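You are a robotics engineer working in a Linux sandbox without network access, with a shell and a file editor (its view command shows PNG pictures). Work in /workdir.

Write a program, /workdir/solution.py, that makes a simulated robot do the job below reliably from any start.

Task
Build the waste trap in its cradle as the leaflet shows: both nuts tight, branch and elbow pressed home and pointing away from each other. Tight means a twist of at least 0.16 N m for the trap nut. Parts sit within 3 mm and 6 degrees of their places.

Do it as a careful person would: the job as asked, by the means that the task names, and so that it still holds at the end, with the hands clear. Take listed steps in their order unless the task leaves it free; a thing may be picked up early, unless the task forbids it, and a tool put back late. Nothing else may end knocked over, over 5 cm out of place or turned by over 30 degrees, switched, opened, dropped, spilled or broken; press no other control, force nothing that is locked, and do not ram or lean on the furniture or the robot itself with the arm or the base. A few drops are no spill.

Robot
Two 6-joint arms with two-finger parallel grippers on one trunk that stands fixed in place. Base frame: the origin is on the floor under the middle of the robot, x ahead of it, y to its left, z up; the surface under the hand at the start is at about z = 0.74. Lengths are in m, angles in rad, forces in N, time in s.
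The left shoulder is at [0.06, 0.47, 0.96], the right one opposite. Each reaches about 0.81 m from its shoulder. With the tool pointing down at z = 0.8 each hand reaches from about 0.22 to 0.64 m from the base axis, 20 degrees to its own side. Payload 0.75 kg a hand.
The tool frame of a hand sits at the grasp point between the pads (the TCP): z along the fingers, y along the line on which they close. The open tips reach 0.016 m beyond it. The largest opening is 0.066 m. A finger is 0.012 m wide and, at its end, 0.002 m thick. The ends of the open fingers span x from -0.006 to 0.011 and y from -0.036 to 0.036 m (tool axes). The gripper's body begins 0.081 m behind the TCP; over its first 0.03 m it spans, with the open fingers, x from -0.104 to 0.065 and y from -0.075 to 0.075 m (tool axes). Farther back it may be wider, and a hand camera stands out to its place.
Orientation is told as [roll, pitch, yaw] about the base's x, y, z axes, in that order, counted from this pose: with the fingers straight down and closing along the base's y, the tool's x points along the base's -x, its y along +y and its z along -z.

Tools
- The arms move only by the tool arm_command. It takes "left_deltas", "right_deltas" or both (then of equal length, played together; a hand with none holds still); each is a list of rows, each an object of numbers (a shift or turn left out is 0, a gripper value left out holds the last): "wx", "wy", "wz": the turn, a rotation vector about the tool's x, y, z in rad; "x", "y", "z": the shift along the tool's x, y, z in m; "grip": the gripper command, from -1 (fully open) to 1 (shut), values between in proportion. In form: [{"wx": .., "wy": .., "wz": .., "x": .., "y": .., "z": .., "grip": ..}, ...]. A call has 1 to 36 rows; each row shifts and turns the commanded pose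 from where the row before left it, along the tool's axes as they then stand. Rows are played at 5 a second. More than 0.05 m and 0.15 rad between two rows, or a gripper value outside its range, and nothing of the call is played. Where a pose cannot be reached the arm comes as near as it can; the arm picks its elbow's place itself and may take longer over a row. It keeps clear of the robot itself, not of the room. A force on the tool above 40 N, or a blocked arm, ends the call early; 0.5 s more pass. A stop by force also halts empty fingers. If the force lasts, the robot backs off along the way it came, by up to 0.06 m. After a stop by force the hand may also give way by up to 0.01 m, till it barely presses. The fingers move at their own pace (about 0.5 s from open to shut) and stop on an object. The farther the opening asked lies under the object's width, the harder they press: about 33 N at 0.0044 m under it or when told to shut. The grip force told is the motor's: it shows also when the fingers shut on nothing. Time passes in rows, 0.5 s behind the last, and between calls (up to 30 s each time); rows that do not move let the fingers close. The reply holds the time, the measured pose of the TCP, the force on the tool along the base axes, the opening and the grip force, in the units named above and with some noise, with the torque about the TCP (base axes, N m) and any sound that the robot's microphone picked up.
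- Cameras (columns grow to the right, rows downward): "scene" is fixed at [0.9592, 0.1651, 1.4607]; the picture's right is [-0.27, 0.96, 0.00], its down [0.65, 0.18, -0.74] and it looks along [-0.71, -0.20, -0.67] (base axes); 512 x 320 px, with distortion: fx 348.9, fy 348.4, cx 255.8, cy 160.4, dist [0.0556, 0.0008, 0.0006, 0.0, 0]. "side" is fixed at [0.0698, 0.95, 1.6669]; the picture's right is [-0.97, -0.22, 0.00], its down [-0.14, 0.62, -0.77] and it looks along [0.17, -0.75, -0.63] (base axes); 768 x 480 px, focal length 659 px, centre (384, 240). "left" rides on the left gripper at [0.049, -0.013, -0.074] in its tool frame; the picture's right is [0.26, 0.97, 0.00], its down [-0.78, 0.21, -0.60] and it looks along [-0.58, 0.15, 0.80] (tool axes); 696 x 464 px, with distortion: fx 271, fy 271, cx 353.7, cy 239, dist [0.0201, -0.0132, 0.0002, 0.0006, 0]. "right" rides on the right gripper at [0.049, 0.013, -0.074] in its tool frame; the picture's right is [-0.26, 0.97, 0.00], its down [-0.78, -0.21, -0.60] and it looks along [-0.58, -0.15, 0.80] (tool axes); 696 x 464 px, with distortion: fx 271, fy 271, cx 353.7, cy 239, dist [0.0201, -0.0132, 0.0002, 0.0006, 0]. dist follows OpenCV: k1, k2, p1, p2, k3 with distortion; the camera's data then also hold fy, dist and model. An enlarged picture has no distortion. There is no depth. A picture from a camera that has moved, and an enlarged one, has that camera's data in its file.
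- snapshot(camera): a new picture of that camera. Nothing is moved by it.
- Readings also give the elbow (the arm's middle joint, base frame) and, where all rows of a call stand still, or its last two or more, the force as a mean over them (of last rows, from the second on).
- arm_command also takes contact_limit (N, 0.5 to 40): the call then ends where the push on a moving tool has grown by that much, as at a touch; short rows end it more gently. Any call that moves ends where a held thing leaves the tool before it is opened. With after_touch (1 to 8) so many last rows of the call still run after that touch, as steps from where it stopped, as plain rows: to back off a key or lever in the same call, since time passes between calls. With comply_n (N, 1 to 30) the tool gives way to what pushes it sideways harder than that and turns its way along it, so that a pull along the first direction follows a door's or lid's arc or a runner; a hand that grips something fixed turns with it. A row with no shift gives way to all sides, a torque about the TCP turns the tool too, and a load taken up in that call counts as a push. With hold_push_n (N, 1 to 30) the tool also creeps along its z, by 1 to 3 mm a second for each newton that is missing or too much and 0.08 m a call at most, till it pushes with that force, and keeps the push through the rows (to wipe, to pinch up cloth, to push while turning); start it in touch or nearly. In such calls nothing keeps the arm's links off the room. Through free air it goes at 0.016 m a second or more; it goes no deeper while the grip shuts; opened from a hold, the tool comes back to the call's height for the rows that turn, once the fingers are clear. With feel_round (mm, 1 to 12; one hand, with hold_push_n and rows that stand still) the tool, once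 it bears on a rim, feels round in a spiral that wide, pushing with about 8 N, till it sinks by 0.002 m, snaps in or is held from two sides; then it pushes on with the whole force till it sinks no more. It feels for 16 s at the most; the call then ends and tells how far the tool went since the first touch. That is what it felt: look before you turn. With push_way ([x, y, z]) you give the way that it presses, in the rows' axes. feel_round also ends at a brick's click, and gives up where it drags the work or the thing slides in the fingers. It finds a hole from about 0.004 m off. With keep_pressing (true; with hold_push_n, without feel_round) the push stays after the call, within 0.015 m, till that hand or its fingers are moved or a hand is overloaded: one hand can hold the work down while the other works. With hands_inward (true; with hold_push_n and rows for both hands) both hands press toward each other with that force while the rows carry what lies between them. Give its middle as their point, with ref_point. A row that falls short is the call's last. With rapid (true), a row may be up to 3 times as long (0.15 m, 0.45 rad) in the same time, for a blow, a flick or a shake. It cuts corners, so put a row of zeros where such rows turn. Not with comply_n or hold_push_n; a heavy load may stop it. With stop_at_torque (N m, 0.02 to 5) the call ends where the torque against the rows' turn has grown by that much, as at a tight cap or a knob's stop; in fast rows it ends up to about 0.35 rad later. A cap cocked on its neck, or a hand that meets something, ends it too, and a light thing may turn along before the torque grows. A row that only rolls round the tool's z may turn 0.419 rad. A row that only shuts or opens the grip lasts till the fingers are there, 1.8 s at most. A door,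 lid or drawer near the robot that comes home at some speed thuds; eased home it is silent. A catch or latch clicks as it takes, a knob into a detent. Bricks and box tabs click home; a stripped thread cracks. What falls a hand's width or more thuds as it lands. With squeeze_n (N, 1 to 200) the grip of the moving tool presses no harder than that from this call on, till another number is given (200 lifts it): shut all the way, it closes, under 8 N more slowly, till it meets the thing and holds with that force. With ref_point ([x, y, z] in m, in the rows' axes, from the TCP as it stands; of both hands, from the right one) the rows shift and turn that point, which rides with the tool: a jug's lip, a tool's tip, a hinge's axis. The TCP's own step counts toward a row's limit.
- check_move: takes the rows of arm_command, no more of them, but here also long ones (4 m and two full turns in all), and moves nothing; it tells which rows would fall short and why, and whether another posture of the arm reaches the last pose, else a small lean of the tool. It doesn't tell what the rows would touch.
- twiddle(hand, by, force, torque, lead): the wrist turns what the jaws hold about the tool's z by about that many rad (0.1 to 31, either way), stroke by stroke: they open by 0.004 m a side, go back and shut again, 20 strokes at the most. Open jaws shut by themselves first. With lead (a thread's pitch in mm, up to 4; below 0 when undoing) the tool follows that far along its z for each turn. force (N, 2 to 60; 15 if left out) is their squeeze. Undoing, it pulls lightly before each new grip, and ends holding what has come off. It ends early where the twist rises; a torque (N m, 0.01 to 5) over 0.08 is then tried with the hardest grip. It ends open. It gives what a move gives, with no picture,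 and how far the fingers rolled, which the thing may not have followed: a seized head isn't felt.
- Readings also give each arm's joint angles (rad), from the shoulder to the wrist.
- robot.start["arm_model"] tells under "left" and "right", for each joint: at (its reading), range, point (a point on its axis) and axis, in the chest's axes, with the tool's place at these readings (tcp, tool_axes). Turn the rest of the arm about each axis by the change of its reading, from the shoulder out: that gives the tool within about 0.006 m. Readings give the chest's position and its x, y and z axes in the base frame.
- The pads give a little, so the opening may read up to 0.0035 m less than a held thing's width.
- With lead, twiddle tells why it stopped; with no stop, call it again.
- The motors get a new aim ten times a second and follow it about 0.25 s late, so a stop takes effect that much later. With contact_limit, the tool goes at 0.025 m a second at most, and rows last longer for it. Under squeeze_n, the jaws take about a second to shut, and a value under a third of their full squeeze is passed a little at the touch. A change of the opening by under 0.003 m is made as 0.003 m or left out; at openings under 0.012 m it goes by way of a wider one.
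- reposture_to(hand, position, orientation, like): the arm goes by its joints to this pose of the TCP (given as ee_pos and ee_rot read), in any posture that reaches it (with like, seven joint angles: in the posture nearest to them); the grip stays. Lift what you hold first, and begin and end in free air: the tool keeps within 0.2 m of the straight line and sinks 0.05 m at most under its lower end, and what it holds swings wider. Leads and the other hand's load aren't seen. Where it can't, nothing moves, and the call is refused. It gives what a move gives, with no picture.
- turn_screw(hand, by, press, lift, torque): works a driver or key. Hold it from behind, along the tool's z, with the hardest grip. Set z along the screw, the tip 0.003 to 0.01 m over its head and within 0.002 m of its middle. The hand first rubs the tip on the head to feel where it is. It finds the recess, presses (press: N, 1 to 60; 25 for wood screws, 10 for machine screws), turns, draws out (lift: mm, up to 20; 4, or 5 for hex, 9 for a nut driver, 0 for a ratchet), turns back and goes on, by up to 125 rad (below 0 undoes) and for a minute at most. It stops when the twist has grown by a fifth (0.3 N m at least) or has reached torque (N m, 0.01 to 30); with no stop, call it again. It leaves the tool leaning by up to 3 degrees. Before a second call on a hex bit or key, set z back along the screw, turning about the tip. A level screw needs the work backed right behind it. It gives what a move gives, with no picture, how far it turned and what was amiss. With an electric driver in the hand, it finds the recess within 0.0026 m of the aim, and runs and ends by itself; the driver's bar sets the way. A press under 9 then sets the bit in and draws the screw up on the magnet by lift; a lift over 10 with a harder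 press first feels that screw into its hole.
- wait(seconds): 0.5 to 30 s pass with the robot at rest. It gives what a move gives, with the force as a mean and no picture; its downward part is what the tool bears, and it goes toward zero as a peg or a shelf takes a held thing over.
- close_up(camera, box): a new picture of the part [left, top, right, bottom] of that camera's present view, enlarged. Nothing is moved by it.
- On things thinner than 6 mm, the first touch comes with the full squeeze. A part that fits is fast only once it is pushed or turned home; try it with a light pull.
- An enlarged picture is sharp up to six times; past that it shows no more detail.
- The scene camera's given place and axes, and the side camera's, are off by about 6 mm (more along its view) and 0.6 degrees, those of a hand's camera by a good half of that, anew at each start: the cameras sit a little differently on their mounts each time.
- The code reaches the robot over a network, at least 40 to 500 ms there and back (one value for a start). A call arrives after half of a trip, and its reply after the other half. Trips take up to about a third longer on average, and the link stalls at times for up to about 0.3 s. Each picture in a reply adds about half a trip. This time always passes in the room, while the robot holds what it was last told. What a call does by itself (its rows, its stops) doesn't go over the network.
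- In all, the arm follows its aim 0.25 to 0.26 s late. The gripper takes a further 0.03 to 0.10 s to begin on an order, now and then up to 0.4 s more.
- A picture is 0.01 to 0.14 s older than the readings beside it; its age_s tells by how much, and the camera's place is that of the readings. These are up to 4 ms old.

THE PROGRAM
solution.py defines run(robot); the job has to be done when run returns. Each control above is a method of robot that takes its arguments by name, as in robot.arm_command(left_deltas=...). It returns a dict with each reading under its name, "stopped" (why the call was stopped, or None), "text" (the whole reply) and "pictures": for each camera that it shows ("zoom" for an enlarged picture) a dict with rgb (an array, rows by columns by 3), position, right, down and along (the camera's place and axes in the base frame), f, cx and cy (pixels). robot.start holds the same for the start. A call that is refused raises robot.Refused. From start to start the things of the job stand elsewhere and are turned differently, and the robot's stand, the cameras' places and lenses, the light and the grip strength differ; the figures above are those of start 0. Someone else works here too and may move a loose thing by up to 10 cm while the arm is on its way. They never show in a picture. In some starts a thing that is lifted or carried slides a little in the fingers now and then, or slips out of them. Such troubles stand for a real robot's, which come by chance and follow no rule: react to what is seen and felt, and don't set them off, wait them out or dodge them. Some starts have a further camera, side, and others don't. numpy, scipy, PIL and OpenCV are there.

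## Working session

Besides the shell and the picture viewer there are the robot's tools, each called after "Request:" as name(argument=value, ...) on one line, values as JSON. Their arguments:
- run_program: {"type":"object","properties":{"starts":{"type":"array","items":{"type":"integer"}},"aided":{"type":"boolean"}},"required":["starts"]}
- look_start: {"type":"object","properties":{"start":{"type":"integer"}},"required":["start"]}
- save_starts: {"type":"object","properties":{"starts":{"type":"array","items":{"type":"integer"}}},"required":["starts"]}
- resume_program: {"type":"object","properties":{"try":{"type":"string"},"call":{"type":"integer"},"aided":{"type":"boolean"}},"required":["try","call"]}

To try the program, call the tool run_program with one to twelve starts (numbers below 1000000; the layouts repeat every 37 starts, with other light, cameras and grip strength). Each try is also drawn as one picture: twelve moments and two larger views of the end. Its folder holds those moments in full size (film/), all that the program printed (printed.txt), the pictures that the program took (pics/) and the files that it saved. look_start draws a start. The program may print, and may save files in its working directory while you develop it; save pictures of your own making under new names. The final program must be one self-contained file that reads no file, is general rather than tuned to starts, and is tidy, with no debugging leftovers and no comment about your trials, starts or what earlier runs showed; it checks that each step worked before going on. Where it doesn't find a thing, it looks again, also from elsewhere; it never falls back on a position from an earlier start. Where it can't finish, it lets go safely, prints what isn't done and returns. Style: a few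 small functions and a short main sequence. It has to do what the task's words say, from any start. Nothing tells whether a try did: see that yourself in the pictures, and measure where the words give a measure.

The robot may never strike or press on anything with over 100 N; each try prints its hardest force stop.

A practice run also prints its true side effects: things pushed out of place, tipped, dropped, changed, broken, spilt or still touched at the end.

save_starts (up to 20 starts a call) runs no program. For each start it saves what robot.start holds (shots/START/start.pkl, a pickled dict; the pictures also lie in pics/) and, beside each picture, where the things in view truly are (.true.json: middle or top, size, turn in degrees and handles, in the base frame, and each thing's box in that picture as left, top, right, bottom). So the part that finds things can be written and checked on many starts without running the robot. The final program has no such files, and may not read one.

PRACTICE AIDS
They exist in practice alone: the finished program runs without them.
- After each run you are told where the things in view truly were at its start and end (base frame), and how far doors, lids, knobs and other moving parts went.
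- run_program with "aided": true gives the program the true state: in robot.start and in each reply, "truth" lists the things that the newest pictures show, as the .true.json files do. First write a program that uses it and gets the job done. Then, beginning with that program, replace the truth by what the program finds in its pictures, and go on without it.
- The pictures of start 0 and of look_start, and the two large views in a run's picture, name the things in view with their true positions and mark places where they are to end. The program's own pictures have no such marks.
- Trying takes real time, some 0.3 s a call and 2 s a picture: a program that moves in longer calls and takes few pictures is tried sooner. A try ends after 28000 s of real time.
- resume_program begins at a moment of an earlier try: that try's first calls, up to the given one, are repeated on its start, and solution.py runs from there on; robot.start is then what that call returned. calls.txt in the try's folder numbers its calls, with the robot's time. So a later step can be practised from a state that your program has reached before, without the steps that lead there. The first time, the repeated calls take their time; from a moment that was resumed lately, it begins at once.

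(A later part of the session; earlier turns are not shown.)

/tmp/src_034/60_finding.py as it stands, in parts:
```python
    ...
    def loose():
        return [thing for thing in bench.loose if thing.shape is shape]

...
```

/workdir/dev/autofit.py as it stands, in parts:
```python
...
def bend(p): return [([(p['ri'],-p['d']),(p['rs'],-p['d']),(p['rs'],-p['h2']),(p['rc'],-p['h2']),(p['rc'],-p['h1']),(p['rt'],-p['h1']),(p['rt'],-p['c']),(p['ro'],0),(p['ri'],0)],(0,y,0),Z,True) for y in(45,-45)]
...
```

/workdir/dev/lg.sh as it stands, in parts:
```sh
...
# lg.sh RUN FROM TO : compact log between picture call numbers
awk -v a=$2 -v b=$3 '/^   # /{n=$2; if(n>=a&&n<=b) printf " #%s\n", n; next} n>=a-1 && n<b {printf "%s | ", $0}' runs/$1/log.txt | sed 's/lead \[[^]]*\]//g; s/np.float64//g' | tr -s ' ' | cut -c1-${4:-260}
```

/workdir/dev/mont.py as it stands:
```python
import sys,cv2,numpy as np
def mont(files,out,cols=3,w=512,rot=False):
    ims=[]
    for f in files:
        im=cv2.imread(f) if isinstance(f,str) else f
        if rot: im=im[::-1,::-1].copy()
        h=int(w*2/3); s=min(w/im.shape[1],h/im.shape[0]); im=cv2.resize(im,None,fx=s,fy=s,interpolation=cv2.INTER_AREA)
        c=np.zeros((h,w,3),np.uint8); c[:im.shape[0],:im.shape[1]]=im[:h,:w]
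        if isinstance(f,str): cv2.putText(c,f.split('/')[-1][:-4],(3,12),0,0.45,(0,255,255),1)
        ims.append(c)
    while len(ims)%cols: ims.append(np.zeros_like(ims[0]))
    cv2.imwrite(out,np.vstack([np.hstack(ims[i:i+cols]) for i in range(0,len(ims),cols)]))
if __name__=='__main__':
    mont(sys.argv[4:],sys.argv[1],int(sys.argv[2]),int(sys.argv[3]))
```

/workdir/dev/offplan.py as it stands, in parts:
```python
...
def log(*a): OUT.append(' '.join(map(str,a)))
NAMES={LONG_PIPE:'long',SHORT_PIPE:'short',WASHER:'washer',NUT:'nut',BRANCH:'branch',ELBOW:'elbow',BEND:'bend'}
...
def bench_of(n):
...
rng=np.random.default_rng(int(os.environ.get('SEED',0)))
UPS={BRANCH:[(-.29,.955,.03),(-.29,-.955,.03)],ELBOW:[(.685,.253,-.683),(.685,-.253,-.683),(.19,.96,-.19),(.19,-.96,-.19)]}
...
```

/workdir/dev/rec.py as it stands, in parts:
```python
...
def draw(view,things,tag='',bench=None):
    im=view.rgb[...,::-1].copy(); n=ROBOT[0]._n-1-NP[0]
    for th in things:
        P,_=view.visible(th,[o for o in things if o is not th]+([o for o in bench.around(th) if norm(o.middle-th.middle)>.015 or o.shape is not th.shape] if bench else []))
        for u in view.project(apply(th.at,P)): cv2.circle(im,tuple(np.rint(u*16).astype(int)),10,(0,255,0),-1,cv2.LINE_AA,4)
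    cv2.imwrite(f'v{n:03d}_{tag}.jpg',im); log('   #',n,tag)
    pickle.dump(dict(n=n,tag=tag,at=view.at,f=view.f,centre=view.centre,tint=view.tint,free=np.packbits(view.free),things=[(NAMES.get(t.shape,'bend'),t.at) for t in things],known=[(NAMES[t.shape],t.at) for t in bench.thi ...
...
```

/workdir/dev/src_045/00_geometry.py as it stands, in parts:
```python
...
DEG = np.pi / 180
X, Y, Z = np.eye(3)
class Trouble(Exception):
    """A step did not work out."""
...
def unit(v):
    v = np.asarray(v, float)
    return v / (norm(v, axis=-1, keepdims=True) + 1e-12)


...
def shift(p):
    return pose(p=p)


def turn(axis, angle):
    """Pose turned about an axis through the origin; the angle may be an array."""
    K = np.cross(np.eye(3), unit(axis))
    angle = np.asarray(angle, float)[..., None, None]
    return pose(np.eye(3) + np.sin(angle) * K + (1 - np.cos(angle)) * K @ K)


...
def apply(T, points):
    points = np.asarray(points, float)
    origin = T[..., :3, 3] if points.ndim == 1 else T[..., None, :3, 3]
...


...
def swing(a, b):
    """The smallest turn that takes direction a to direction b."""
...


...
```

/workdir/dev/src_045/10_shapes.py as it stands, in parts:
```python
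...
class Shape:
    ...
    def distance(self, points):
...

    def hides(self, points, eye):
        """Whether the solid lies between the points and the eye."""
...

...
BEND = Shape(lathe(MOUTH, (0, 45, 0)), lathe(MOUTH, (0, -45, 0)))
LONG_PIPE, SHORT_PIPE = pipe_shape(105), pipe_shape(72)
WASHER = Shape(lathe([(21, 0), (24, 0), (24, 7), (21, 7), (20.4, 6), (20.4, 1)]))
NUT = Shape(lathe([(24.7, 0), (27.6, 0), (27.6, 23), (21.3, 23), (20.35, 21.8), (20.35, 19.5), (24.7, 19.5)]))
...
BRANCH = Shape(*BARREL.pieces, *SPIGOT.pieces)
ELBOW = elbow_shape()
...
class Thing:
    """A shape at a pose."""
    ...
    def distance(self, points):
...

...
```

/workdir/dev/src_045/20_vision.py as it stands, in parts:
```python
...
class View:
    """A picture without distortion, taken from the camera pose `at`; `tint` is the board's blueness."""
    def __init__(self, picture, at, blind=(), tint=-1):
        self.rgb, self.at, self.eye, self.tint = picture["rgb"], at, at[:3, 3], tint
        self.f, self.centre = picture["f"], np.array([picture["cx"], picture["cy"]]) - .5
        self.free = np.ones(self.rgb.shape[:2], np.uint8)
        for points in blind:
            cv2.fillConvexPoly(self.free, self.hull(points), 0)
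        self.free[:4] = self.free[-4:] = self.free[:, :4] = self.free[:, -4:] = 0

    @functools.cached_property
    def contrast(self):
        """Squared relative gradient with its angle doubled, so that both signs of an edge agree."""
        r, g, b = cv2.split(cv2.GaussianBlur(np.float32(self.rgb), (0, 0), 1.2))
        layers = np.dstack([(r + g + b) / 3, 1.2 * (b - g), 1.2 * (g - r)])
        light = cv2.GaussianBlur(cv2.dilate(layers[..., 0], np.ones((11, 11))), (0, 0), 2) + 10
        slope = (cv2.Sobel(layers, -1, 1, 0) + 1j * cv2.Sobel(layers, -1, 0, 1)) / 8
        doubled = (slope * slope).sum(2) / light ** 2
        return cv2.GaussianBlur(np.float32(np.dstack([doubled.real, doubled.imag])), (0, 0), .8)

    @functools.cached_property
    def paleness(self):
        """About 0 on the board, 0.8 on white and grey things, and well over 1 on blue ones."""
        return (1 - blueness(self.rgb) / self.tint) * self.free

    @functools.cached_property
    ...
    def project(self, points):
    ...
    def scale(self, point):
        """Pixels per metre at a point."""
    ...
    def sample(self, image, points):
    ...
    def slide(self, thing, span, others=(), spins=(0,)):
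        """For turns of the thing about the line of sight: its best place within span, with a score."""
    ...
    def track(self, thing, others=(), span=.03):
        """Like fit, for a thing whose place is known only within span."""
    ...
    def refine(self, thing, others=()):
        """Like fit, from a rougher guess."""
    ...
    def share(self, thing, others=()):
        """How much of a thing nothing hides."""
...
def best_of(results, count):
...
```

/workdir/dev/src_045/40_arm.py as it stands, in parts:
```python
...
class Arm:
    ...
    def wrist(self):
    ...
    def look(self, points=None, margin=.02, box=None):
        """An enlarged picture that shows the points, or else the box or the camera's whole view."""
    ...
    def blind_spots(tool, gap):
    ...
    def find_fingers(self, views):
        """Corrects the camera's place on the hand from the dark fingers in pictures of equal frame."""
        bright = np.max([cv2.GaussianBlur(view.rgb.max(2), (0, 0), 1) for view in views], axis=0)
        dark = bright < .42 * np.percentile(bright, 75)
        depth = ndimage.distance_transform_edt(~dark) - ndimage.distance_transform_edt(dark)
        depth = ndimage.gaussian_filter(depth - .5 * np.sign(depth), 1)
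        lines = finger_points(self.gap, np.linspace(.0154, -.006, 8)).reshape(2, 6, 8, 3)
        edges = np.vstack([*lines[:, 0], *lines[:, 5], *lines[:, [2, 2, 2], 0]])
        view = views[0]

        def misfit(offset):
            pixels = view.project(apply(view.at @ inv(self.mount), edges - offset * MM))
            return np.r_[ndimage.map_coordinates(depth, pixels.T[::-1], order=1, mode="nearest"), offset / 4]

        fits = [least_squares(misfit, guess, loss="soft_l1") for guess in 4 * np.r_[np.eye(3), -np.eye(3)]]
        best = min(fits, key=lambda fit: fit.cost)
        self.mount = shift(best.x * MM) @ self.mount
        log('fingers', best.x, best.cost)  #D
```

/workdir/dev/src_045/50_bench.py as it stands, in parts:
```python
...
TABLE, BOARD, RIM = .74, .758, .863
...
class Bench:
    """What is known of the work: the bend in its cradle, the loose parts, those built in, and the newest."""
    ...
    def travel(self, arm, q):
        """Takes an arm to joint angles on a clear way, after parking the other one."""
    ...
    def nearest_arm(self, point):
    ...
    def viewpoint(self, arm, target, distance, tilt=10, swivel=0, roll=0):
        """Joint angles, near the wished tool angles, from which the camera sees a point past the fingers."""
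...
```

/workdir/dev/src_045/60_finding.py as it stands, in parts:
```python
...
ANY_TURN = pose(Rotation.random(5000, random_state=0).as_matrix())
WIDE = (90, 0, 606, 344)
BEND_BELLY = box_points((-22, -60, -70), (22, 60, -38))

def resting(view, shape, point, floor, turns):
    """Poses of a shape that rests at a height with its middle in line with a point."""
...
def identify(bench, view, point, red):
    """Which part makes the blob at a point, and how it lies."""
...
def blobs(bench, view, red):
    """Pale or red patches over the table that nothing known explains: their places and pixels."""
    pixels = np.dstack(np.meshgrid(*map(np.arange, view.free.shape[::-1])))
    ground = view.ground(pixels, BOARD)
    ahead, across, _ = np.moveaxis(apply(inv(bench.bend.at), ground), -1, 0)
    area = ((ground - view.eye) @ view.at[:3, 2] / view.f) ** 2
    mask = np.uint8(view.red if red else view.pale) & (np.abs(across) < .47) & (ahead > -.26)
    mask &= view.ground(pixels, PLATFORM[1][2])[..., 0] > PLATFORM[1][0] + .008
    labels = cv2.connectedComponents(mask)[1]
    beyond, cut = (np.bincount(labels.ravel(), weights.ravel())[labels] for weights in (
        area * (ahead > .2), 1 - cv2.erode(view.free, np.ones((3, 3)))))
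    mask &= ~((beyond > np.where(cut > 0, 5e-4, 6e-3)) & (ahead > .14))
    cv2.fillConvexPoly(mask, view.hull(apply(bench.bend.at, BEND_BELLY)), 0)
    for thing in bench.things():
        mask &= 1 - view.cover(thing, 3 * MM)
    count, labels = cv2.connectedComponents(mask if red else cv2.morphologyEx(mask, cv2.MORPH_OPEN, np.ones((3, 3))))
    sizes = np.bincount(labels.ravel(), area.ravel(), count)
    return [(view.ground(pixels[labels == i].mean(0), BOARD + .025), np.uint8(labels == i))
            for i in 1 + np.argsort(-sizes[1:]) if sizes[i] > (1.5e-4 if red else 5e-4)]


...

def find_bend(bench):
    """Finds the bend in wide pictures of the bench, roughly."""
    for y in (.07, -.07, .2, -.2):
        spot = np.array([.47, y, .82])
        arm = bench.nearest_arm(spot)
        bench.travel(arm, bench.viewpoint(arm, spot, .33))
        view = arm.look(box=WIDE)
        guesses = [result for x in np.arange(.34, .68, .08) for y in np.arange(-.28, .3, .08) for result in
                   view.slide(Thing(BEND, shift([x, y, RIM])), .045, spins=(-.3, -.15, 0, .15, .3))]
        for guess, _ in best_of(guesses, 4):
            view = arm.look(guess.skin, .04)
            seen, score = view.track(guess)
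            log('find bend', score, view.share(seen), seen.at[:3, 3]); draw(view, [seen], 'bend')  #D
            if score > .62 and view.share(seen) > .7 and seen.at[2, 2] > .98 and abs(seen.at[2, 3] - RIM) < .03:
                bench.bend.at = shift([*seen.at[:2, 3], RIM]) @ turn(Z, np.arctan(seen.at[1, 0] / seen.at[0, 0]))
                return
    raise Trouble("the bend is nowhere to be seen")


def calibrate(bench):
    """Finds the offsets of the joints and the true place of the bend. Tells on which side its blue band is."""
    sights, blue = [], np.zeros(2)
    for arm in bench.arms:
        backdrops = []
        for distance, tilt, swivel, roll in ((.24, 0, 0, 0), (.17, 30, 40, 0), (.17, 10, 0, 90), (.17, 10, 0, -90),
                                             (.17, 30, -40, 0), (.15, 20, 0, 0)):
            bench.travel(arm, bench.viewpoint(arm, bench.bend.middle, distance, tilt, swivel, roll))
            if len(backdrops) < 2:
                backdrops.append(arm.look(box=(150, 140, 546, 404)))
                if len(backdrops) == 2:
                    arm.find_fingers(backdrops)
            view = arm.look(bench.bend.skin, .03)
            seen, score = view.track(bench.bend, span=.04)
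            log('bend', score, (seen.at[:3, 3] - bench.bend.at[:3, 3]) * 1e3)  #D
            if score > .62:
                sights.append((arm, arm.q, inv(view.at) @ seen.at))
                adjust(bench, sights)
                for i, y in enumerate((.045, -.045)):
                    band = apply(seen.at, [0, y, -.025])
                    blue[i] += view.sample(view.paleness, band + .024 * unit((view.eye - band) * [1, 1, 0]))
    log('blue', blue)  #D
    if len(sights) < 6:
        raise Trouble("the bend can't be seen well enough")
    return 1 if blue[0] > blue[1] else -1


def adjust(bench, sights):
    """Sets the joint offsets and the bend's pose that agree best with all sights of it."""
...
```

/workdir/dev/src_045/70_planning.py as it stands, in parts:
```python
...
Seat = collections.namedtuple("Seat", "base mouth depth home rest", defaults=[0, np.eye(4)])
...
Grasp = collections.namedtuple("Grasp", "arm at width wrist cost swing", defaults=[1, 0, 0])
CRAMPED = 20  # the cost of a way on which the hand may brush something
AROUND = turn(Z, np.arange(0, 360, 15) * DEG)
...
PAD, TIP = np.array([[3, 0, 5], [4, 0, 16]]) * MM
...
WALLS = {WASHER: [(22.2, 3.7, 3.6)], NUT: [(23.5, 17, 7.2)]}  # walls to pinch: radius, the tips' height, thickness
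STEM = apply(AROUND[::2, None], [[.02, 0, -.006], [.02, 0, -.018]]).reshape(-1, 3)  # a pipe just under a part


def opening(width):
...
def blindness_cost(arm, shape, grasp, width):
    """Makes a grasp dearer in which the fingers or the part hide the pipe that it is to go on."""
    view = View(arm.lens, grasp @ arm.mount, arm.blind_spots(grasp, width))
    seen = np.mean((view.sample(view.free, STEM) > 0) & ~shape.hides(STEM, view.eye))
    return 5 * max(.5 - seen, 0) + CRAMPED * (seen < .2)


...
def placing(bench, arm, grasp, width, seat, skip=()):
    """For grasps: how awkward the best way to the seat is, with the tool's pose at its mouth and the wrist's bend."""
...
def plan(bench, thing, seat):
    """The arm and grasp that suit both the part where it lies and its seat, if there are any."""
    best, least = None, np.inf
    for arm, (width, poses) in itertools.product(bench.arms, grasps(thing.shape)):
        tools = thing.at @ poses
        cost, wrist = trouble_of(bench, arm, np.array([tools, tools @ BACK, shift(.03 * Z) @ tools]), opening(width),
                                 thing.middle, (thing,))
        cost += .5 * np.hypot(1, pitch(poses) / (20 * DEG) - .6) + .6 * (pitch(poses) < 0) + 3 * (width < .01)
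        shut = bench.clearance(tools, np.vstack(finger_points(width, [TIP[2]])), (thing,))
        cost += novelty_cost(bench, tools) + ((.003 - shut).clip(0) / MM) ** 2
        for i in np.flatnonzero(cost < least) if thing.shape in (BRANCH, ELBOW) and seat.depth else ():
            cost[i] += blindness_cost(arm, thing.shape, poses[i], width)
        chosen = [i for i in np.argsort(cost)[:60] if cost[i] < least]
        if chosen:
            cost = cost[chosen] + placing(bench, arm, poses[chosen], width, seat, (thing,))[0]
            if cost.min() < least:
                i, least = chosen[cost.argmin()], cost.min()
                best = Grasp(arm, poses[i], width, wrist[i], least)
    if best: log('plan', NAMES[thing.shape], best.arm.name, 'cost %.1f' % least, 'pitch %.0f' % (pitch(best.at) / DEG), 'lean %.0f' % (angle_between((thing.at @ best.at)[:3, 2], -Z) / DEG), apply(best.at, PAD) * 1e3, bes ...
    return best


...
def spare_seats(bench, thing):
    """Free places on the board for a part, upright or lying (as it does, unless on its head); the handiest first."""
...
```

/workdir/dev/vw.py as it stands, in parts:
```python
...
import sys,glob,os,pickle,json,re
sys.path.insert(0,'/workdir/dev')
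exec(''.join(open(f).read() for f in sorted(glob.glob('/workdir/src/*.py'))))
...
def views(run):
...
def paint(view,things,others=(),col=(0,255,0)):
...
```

View /tmp/a.png

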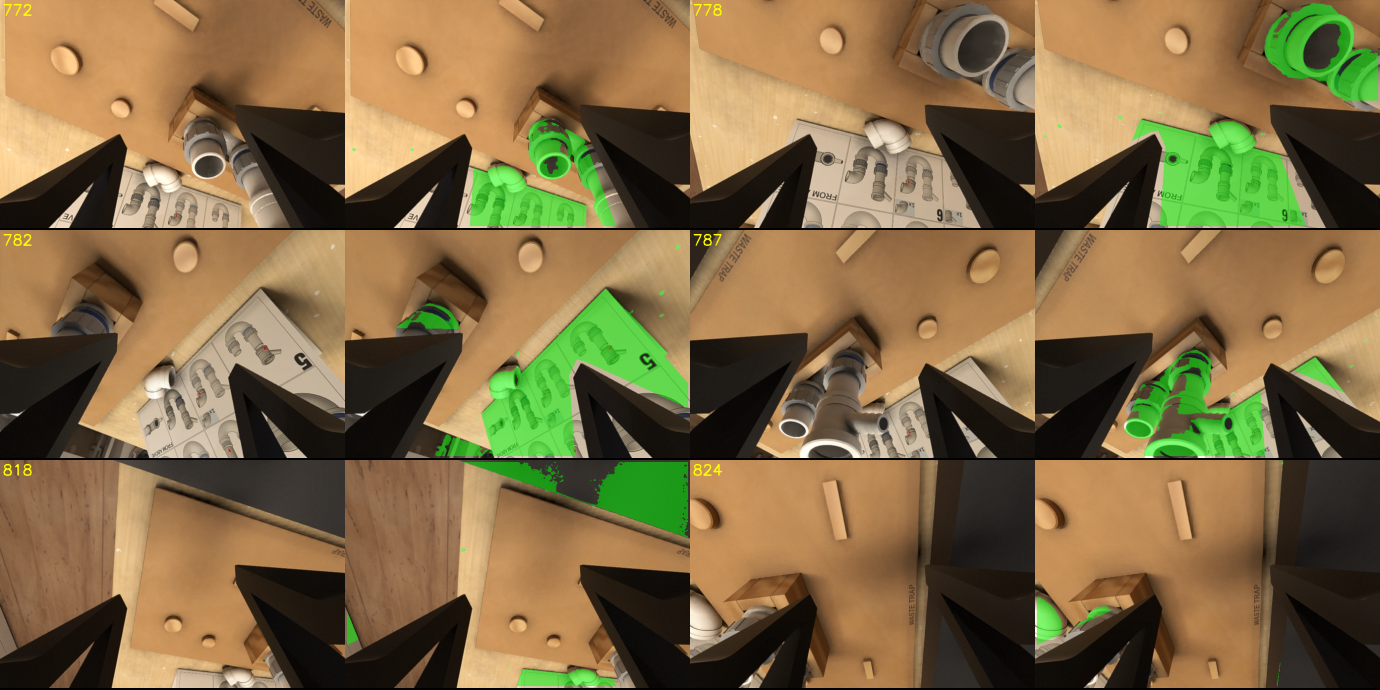

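```bash
cd /workdir; python3 - <<'EOF'
def sub(f,a,b):
    s=open(f).read(); assert s.count(a)==1,(f,a,s.count(a)); open(f,'w').write(s.replace(a,b))
sub('src/20_vision.py','''    @functools.cached_property
    def pale(self):
        light = cv2.GaussianBlur(self.rgb.max(2), (0, 0), 1.2)
        return (self.paleness > .45) & (light > .27 * np.percentile(light, 90))
''','''    @functools.cached_property
    def light(self):
        return cv2.GaussianBlur(self.rgb.max(2), (0, 0), 1.2)

    @functools.cached_property
    def pale(self):
        return (self.paleness > .45) & (self.light > .27 * np.percentile(self.light, 90))
''')
sub('src/60_finding.py','''    mask &= ~((beyond > np.where(cut > 0, 5e-4, 6e-3)) & (ahead > .14))
''','''    leaflet = (mask > 0) & (beyond > np.where(cut > 0, 5e-4, 6e-3)) & (ahead > .14)
    if leaflet.any():
        mask &= ~leaflet | (ahead < .22) & (view.light > 1.13 * np.percentile(view.light[leaflet], 75))
''')
sub('src/60_finding.py','''    """Pale or red patches over the table that nothing known explains: their places and pixels."""''',
'''    """Pale or red patches over the table that nothing known explains: their places and pixels.
    In front of the leaflet only what outshines it counts."""''')
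EOF
cat > dev/t_leaf2.py <<'EOF'
import sys; sys.path.insert(0,'/workdir/dev')
from vw import *
ims=[]
for run in sys.argv[1:]:
    V=views(run); c=0; hits=[]
    for n,r in V.recs.items():
        if r['tag']=='wide' and c<40:
            v,things,_=V(n); b=Bench.__new__(Bench); b.bend=things[0]; b.loose=things[1:]; b.built=b.newest=[]; c+=1
            for p,m in blobs(b,v,False):
                a=apply(inv(b.bend.at),p)
                if a[0]>.125 and abs(a[1])<.3:
                    hits.append('%d(%.2f %.2f)'%(n,*a[:2])); im=v.rgb[...,::-1].copy(); im[m>0]=(im[m>0]*.5+[0,127,0]).astype(np.uint8); cv2.putText(im,run[-3:]+' '+str(n),(5,40),0,1.5,(0,255,255),2); ims.append(im)
    print(run,c,*hits,flush=True)
mont(ims[:24],'/tmp/a.png',6,230)
EOF
python3 dev/t_leaf2.py 045_start96 $(ls runs | grep -E '^04[45]' | grep -v -E '90|96')
```

```text
045_start96 40 46(0.14 0.25) 68(0.13 0.25) 68(0.13 -0.06) 772(0.15 -0.05) 782(0.15 -0.03) 782(0.17 -0.06) 818(0.15 -0.05) 821(0.15 0.10) 824(0.14 -0.03) 831(0.15 -0.02) 839(0.14 0.12)
044_start39 26 200(0.14 0.09) 600(0.16 -0.09)
044_start40 33 205(0.13 -0.13) 277(0.14 -0.09)
044_start42 36 103(0.15 -0.05) 106(0.17 -0.08) 121(0.13 -0.13) 158(0.13 -0.16)
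044_start43 28 56(0.15 0.16) 61(0.16 -0.06) 471(0.14 0.18)
044_start45 22 224(0.15 0.21) 227(0.14 -0.10) 227(0.15 0.21)
044_start46 18 48(0.14 0.29) 52(0.15 0.29) 57(0.17 0.29) 177(0.14 0.13) 211(0.14 0.30) 217(0.14 0.14) 326(0.14 0.29) 329(0.15 0.29) 332(0.15 0.29)
044_start47 40 40(0.17 0.27) 102(0.15 -0.28) 480(0.14 -0.09) 817(0.17 0.27)
044_start48 11 39(0.13 -0.01) 39(0.15 0.26) 44(0.15 0.26) 87(0.15 0.07)
044_start49 16
044_start57 19 41(0.15 -0.22)
044_start60 18 37(0.15 0.24)
044_start67 26 76(0.16 0.06)
045_start100 25 37(0.15 0.20) 117(0.15 0.20) 638(0.15 0.20) 651(0.17 -0.19)
045_start101 12 56(0.15 0.03)
045_start87 26 74(0.16 0.14) 74(0.14 0.07) 99(0.16 -0.03) 103(0.14 0.09) 129(0.16 0.13)
045_start88 11
045_start91 19
045_start92 37 59(0.18 0.25) 67(0.18 0.05) 247(0.18 0.25) 256(0.18 0.06) 274(0.25 -0.30) 310(0.17 0.18) 334(0.17 -0.09) 342(0.16 -0.08)
045_start93 17 46(0.14 -0.20) 95(0.13 -0.20) 95(0.17 0.08) 259(0.13 -0.20)
045_start95 17
045_start98 18 75(0.13 -0.26) 83(0.15 -0.25) 320(0.14 -0.20) 435(0.13 0.29) 445(0.13 0.30)
045_start99 40
```

View /tmp/a.png

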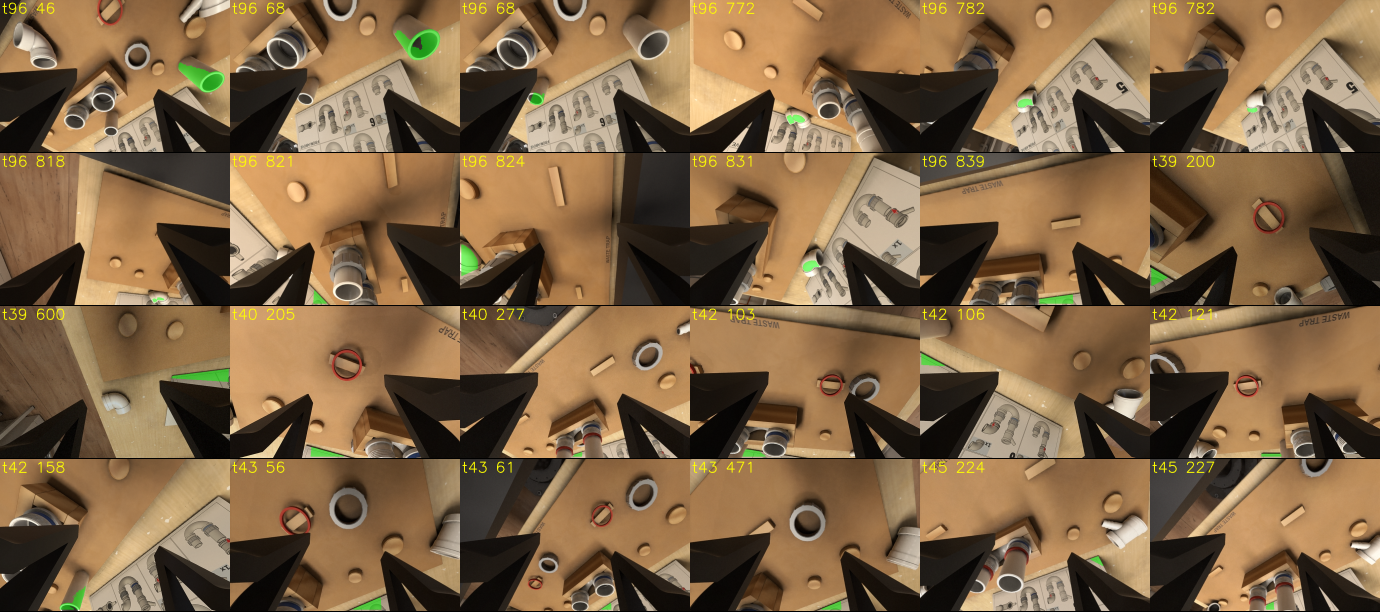

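```bash
cd /workdir; cat > dev/t_leaf3.py <<'EOF'
import sys; sys.path.insert(0,'/workdir/dev')
from vw import *
V=views('045_start96'); ims=[]; P=np.array([.556,-.086,.765])
def crop(v,P):
    u=v.project(P); s=.075*v.scale(P); k=232/s
    M=np.float32([[k,0,348-k*u[0]],[0,k,232-k*u[1]]]); w=View(dict(rgb=cv2.warpAffine(v.rgb,M,(696,464),flags=cv2.INTER_CUBIC),f=v.f*k,cx=M[0,2]+k*v.centre[0]+.5,cy=M[1,2]+k*v.centre[1]+.5),v.at,(),v.tint)
    w.free&=cv2.warpAffine(v.free,M,(696,464),flags=cv2.INTER_NEAREST); return w
for n in (772,778,782,827,831,879):
    v,things,_=V(n); v=crop(v,P); b=Bench.__new__(Bench); b.bend=things[0]; b.built=things[1:]; b.loose=[]; b.newest=[]
    th=identify(b,v,P,False); im=paint(v,[th] if th else [],col=(0,0,255))
    for p,m in blobs(b,v,False): im[m>0]=(im[m>0]*.7+[0,70,0]).astype(np.uint8)
    ims.append(im)
mont(ims,'/tmp/a.png',3,400)
EOF
python3 dev/t_leaf3.py | sed 's/np.float64//g'
```

```text
identify False [ 0.55 -0.09  0.78] [('elbow', (0.26)), ('elbow', (0.25)), ('elbow', (0.25))]
identify True [ 0.55 -0.09  0.78] [('elbow', (0.28)), ('elbow', (0.28)), ('elbow', (0.26)), ('elbow', (0.26))]
identify False [ 0.56 -0.08  0.78] [('elbow', (0.25)), ('elbow', (0.21)), ('elbow', (0.21))]
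identify True [ 0.56 -0.08  0.78] [('elbow', (0.23)), ('elbow', (0.23)), ('elbow', (0.21)), ('elbow', (0.21))]
identify False [ 0.56 -0.08  0.78] [('elbow', (0.26)), ('elbow', (0.25)), ('elbow', (0.25))]
identify True [ 0.56 -0.08  0.78] [('elbow', (0.24)), ('elbow', (0.17)), ('elbow', (0.0)), ('elbow', (0.0))]
```

View /tmp/a.png

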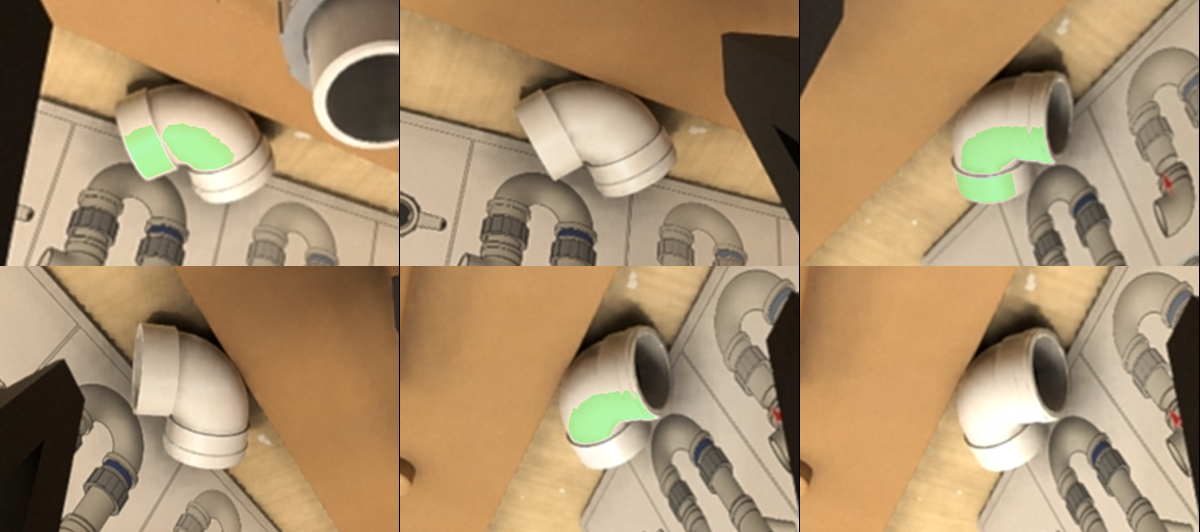

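```bash
cd /workdir; cp dev/src_045/20_vision.py src/20_vision.py; cp dev/src_045/60_finding.py src/60_finding.py; cat > dev/t_leaf4.py <<'EOF'
import sys,time; sys.path.insert(0,'/workdir/dev')
from vw import *
V=views('045_start96'); ims=[]; P=np.array([.556,-.086,.765])
def comb(bench,view,shape,spot,N=120):
    known=bench.things()
    guesses=[r for at in resting(view,shape,spot,TABLE+.005,ANY_TURN[:N]) for r in view.slide(Thing(shape,at),.07,known,np.arange(24)*15*DEG)]
    top=best_of(guesses,40)
    res=best_of([view.refine(g,known) for g,_ in top],40)
    return top,res
for n in (772,778,782,827,831,879):
    v,things,_=V(n); b=Bench.__new__(Bench); b.bend=things[0]; b.built=things[1:]; b.loose=[]; b.newest=[]
    t=time.time(); top,res=comb(b,v,ELBOW,P+[.01,.035,0])
    print(n,'%.0fs'%(time.time()-t),'ranks',[i for i,(g,s) in enumerate(top) if norm(v.project(g.middle)-v.project(P))<.015*v.scale(P)][:8],['%.2f%s'%(s,'*'*int(norm(v.project(g.middle)-v.project(P))<.015*v.scale(P))) for g,s in res[:6]])
    ims.append(paint(v,[res[0][0]],col=(0,0,255)))
mont(ims,'/tmp/a.png',3,400)
EOF
python3 dev/t_leaf4.py
```

```text
772 12s ranks [] ['0.92', '0.90', '0.90', '0.88', '0.88', '0.87']
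778 17s ranks [0, 1, 2, 4, 5, 6, 7, 8] ['0.71*', '0.71*', '0.69*', '0.54', '0.54', '0.48']
782 20s ranks [0, 1, 2, 3, 4, 5, 6, 7] ['0.50*', '0.49', '0.49*', '0.44*', '0.42*', '0.41*']
827 22s ranks [0, 1, 2, 3, 4, 5, 6, 7] ['0.72*', '0.72*', '0.72*', '0.72*', '0.56*', '0.49*']
831 16s ranks [2, 6, 9, 11, 12, 13, 14, 15] ['0.50', '0.49', '0.43*', '0.42*', '0.41*', '0.40*']
879 16s ranks [1, 4, 5, 9, 10, 11, 13, 14] ['0.44*', '0.42*', '0.42*', '0.40*', '0.40*', '0.39*']
```

```bash
cd /workdir; python3 - <<'EOF'
def sub(f,a,b):
    s=open(f).read(); assert s.count(a)==1,(f,a,s.count(a)); open(f,'w').write(s.replace(a,b))
# finger calibration
sub('src/40_arm.py',"""        bright = np.max([cv2.GaussianBlur(view.rgb.max(2), (0, 0), 1) for view in views], axis=0)
""","""        bright = np.sort([cv2.GaussianBlur(view.rgb.max(2), (0, 0), 1) for view in views], axis=0)[-2]
""")
sub('src/60_finding.py',"""            if len(backdrops) < 2:
                backdrops.append(arm.look(box=(150, 140, 546, 404)))
                if len(backdrops) == 2:
                    arm.find_fingers(backdrops)
""","""            backdrops.append(arm.look(box=FINGERTIPS))
""")
sub('src/60_finding.py',"""    log('blue', blue)  #D
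    if len(sights) < 6:
        raise Trouble("the bend can't be seen well enough")
""","""        arm.find_fingers(backdrops)
    log('blue', blue)  #D
    if len(sights) < 6:
        raise Trouble("the bend can't be seen well enough")
    adjust(bench, sights)
""")
sub('src/60_finding.py',"WIDE = (90, 0, 606, 344)\n","WIDE, FINGERTIPS = (90, 0, 606, 344), (155, 80, 551, 344)  # parts of a hand camera's view\n")
# finding the bend
s=open('src/60_finding.py').read(); a=s.index('def find_bend'); b=s.index('def calibrate')
s=s[:a]+'''def find_bend(bench):
    """Finds the bend in wide pictures of the bench, roughly. A glimpse of it tells where to look next."""
    spots = [np.array([x, y, .82]) for x in (.47, .4, .55) for y in (.07, -.07, .2, -.2)]
    for _ in range(len(spots)):
        spot = spots.pop(0)
        arm = bench.nearest_arm(spot)
        bench.travel(arm, bench.viewpoint(arm, spot, .33))
        view = arm.look(box=WIDE)
        guesses = [result for x in np.arange(.34, .68, .08) for y in np.arange(-.28, .3, .08) for result in
                   view.slide(Thing(BEND, shift([x, y, RIM])), .045, spins=(-.3, -.15, 0, .15, .3))]
        for guess, _ in best_of(guesses, 4):
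            view = arm.look(guess.skin, .04)
            seen, score = view.track(guess)
            log('find bend', score, view.share(seen), seen.at[:3, 3]); draw(view, [seen], 'bend')  #D
            if score > .62 and seen.at[2, 2] > .98 and abs(seen.at[2, 3] - RIM) < .03:
                if view.share(seen) > .7:
                    bench.bend.at = shift([*seen.at[:2, 3], RIM]) @ turn(Z, np.arctan(seen.at[1, 0] / seen.at[0, 0]))
                    return
                if norm(seen.middle - spot) > .03 and norm(seen.middle - spots[0]) > .03:
                    spots.insert(0, seen.middle)
    raise Trouble("the bend is nowhere to be seen")


'''+s[b:]
s=s.replace("    for _ in range(len(spots)):\n        spot = spots.pop(0)","    for _ in range(len(spots) - 1):\n        spot = spots.pop(0)")
open('src/60_finding.py','w').write(s)
# planning
sub('src/70_planning.py',"""        chosen = [i for i in np.argsort(cost)[:60] if cost[i] < least]
        if chosen:
            cost = cost[chosen] + placing(bench, arm, poses[chosen], width, seat, (thing,))[0]
            if cost.min() < least:
                i, least = chosen[cost.argmin()], cost.min()
                best = Grasp(arm, poses[i], width, wrist[i], least)
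""","""        for batch in np.array_split(np.argsort(cost), len(cost) // 40 + 1):
            chosen = batch[cost[batch] < least]
            total = cost[chosen] + placing(bench, arm, poses[chosen], width, seat, (thing,))[0] if len(chosen) else []
            if min(total, default=np.inf) < least:
                i, least = chosen[total.argmin()], total.min()
                best = Grasp(arm, poses[i], width, wrist[i], least)
""")
sub('src/70_planning.py','''    """Makes a grasp dearer in which the fingers or the part hide the pipe that it is to go on."""
    view = View(arm.lens, grasp @ arm.mount, arm.blind_spots(grasp, width))
    seen = np.mean((view.sample(view.free, STEM) > 0) & ~shape.hides(STEM, view.eye))
    return 5 * max(.5 - seen, 0) + CRAMPED * (seen < .2)
''','''    """Makes a grasp dearer that is off the socket's axis, or in which the socket's lip or the pipe is hidden."""
    view = View(arm.lens, grasp @ arm.mount, arm.blind_spots(grasp, width))
    stem, lip = (np.mean((view.sample(view.free, points) > 0) & ~shape.hides(points, view.eye)) for points in (STEM, LIP))
    seen = min(stem, 2 * lip)
    return 5 * max(.5 - seen, 0) + CRAMPED * (seen < .25) + 60 * norm(apply(grasp, PAD)[:2])
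''')
sub('src/70_planning.py',"""  # a pipe just under a part
""","""  # a pipe just under a part
LIP = apply(AROUND, [.0255, 0, .001])
""")
EOF
cat > dev/t_drop.py <<'EOF'
import sys; sys.path.insert(0,'/workdir/dev')
from offplan import *
name=sys.argv[1]; sh={v:k for k,v in NAMES.items()}[name]
for n in map(int,sys.argv[3:]):
    b,ts=bench_of(n); order=[LONG_PIPE,SHORT_PIPE,WASHER,NUT,BRANCH,ELBOW]; k=order.index(sh)
    b.loose=[t for t in b.loose if order.index(t.shape)>k]
    pipes=[Thing(s,b.bend.at@shift([0,y,-.03])) for s,y in((LONG_PIPE,.045),(SHORT_PIPE,-.045))]
    b.built=pipes[:k]
    if k>3: b.built+=[Thing(NUT,b.bend.at@shift([0,y,-.0114])) for y in(.045,-.045)]
    if k>4: b.built+=[Thing(BRANCH,b.bend.at@shift([0,.045,.055])@turn(Z,np.pi/2))]
    seat={LONG_PIPE:Seat(b.bend,.045*Y,.03),SHORT_PIPE:Seat(b.bend,-.045*Y,.03),WASHER:Seat(pipes[1],.072*Z,.042),NUT:Seat(pipes[1],.072*Z,.0245,.0094,shift(-.0195*Z)),BRANCH:Seat(pipes[0],.105*Z,.012,.008,turn(Z,np.pi/2)),ELBOW:Seat(pipes[1],.072*Z,.012,.008,turn(Z,-np.pi/2))}[sh]
    out=[]; t0=time.time()
    while len(out)<int(sys.argv[2]):
        ups=UPS.get(sh,[(0,0,1)] if sh is WASHER else [(0,0,1),(0,0,-1)] if sh is NUT else [(1,0,0)])
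        up=ups[rng.integers(len(ups))]; T=turn(Z,rng.uniform(0,6.3))@swing(unit(up),Z)@shift(-sh.middle)
        p=np.array([rng.uniform(-.17,.12),rng.uniform(-.2,.2)]); th=Thing(sh,shift([*(p+b.bend.at[:2,3]),BOARD-apply(T,sh.skin)[:,2].min()])@T)
        sk=th.skin; sk=sk[sk[:,2]>BOARD+.003]
        if b.distance(sk).min()<0: continue
        b.loose.append(th); g=plan(b,th,seat); s=''
        if not g or g.cost>=CRAMPED:
            gs=[plan(b,th,sp) for sp in spare_seats(b,th)[::3]]; c=min([g.cost for g in gs if g],default=99)
            s='r' if c<CRAMPED else 'X(%.0f %.0f: %.0f/%.0f)'%(*(p*1e3),g.cost if g else 99,c)
        b.loose.remove(th); out.append(s or '.')
    print(name,n,b.bend.at[:2,3]*100,' '.join(out),'%.0fs'%(time.time()-t0),flush=True)
EOF
cd dev; (timeout 560 python3 t_drop.py washer 30 18 25 13 22 > /tmp/w.txt 2>&1 &) ; timeout 560 python3 t_drop.py elbow 12 18 25 13 22; cat /tmp/w.txt
```

```text
elbow 18 [40. 15.] r . . . r . . r . . . . 20s
elbow 25 [55.  5.] X(105 -16: 99/99) . . r X(68 -8: 99/99) . . r . . . . 8s
elbow 13 [45.  0.] . . . . . r . . . . . . 15s
elbow 22 [40. -5.] X(82 54: 50/26) . . . r . . r . . . . 19s
washer 18 [40. 15.] . . . . . . . . . . . . . . . . . . . . . . . . . . . . . . 28s
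washer 25 [55.  5.] X(94 25: 99/99) . . . . . . . . . . . . . . X(66 41: 55/56) . . . . . . . . . . . X(80 26: 99/99) . . 11s
washer 13 [45.  0.] . . . . . . . . . . . . . . . . . . . . X(74 -5: 55/56) . . . . . . . . . 17s
```

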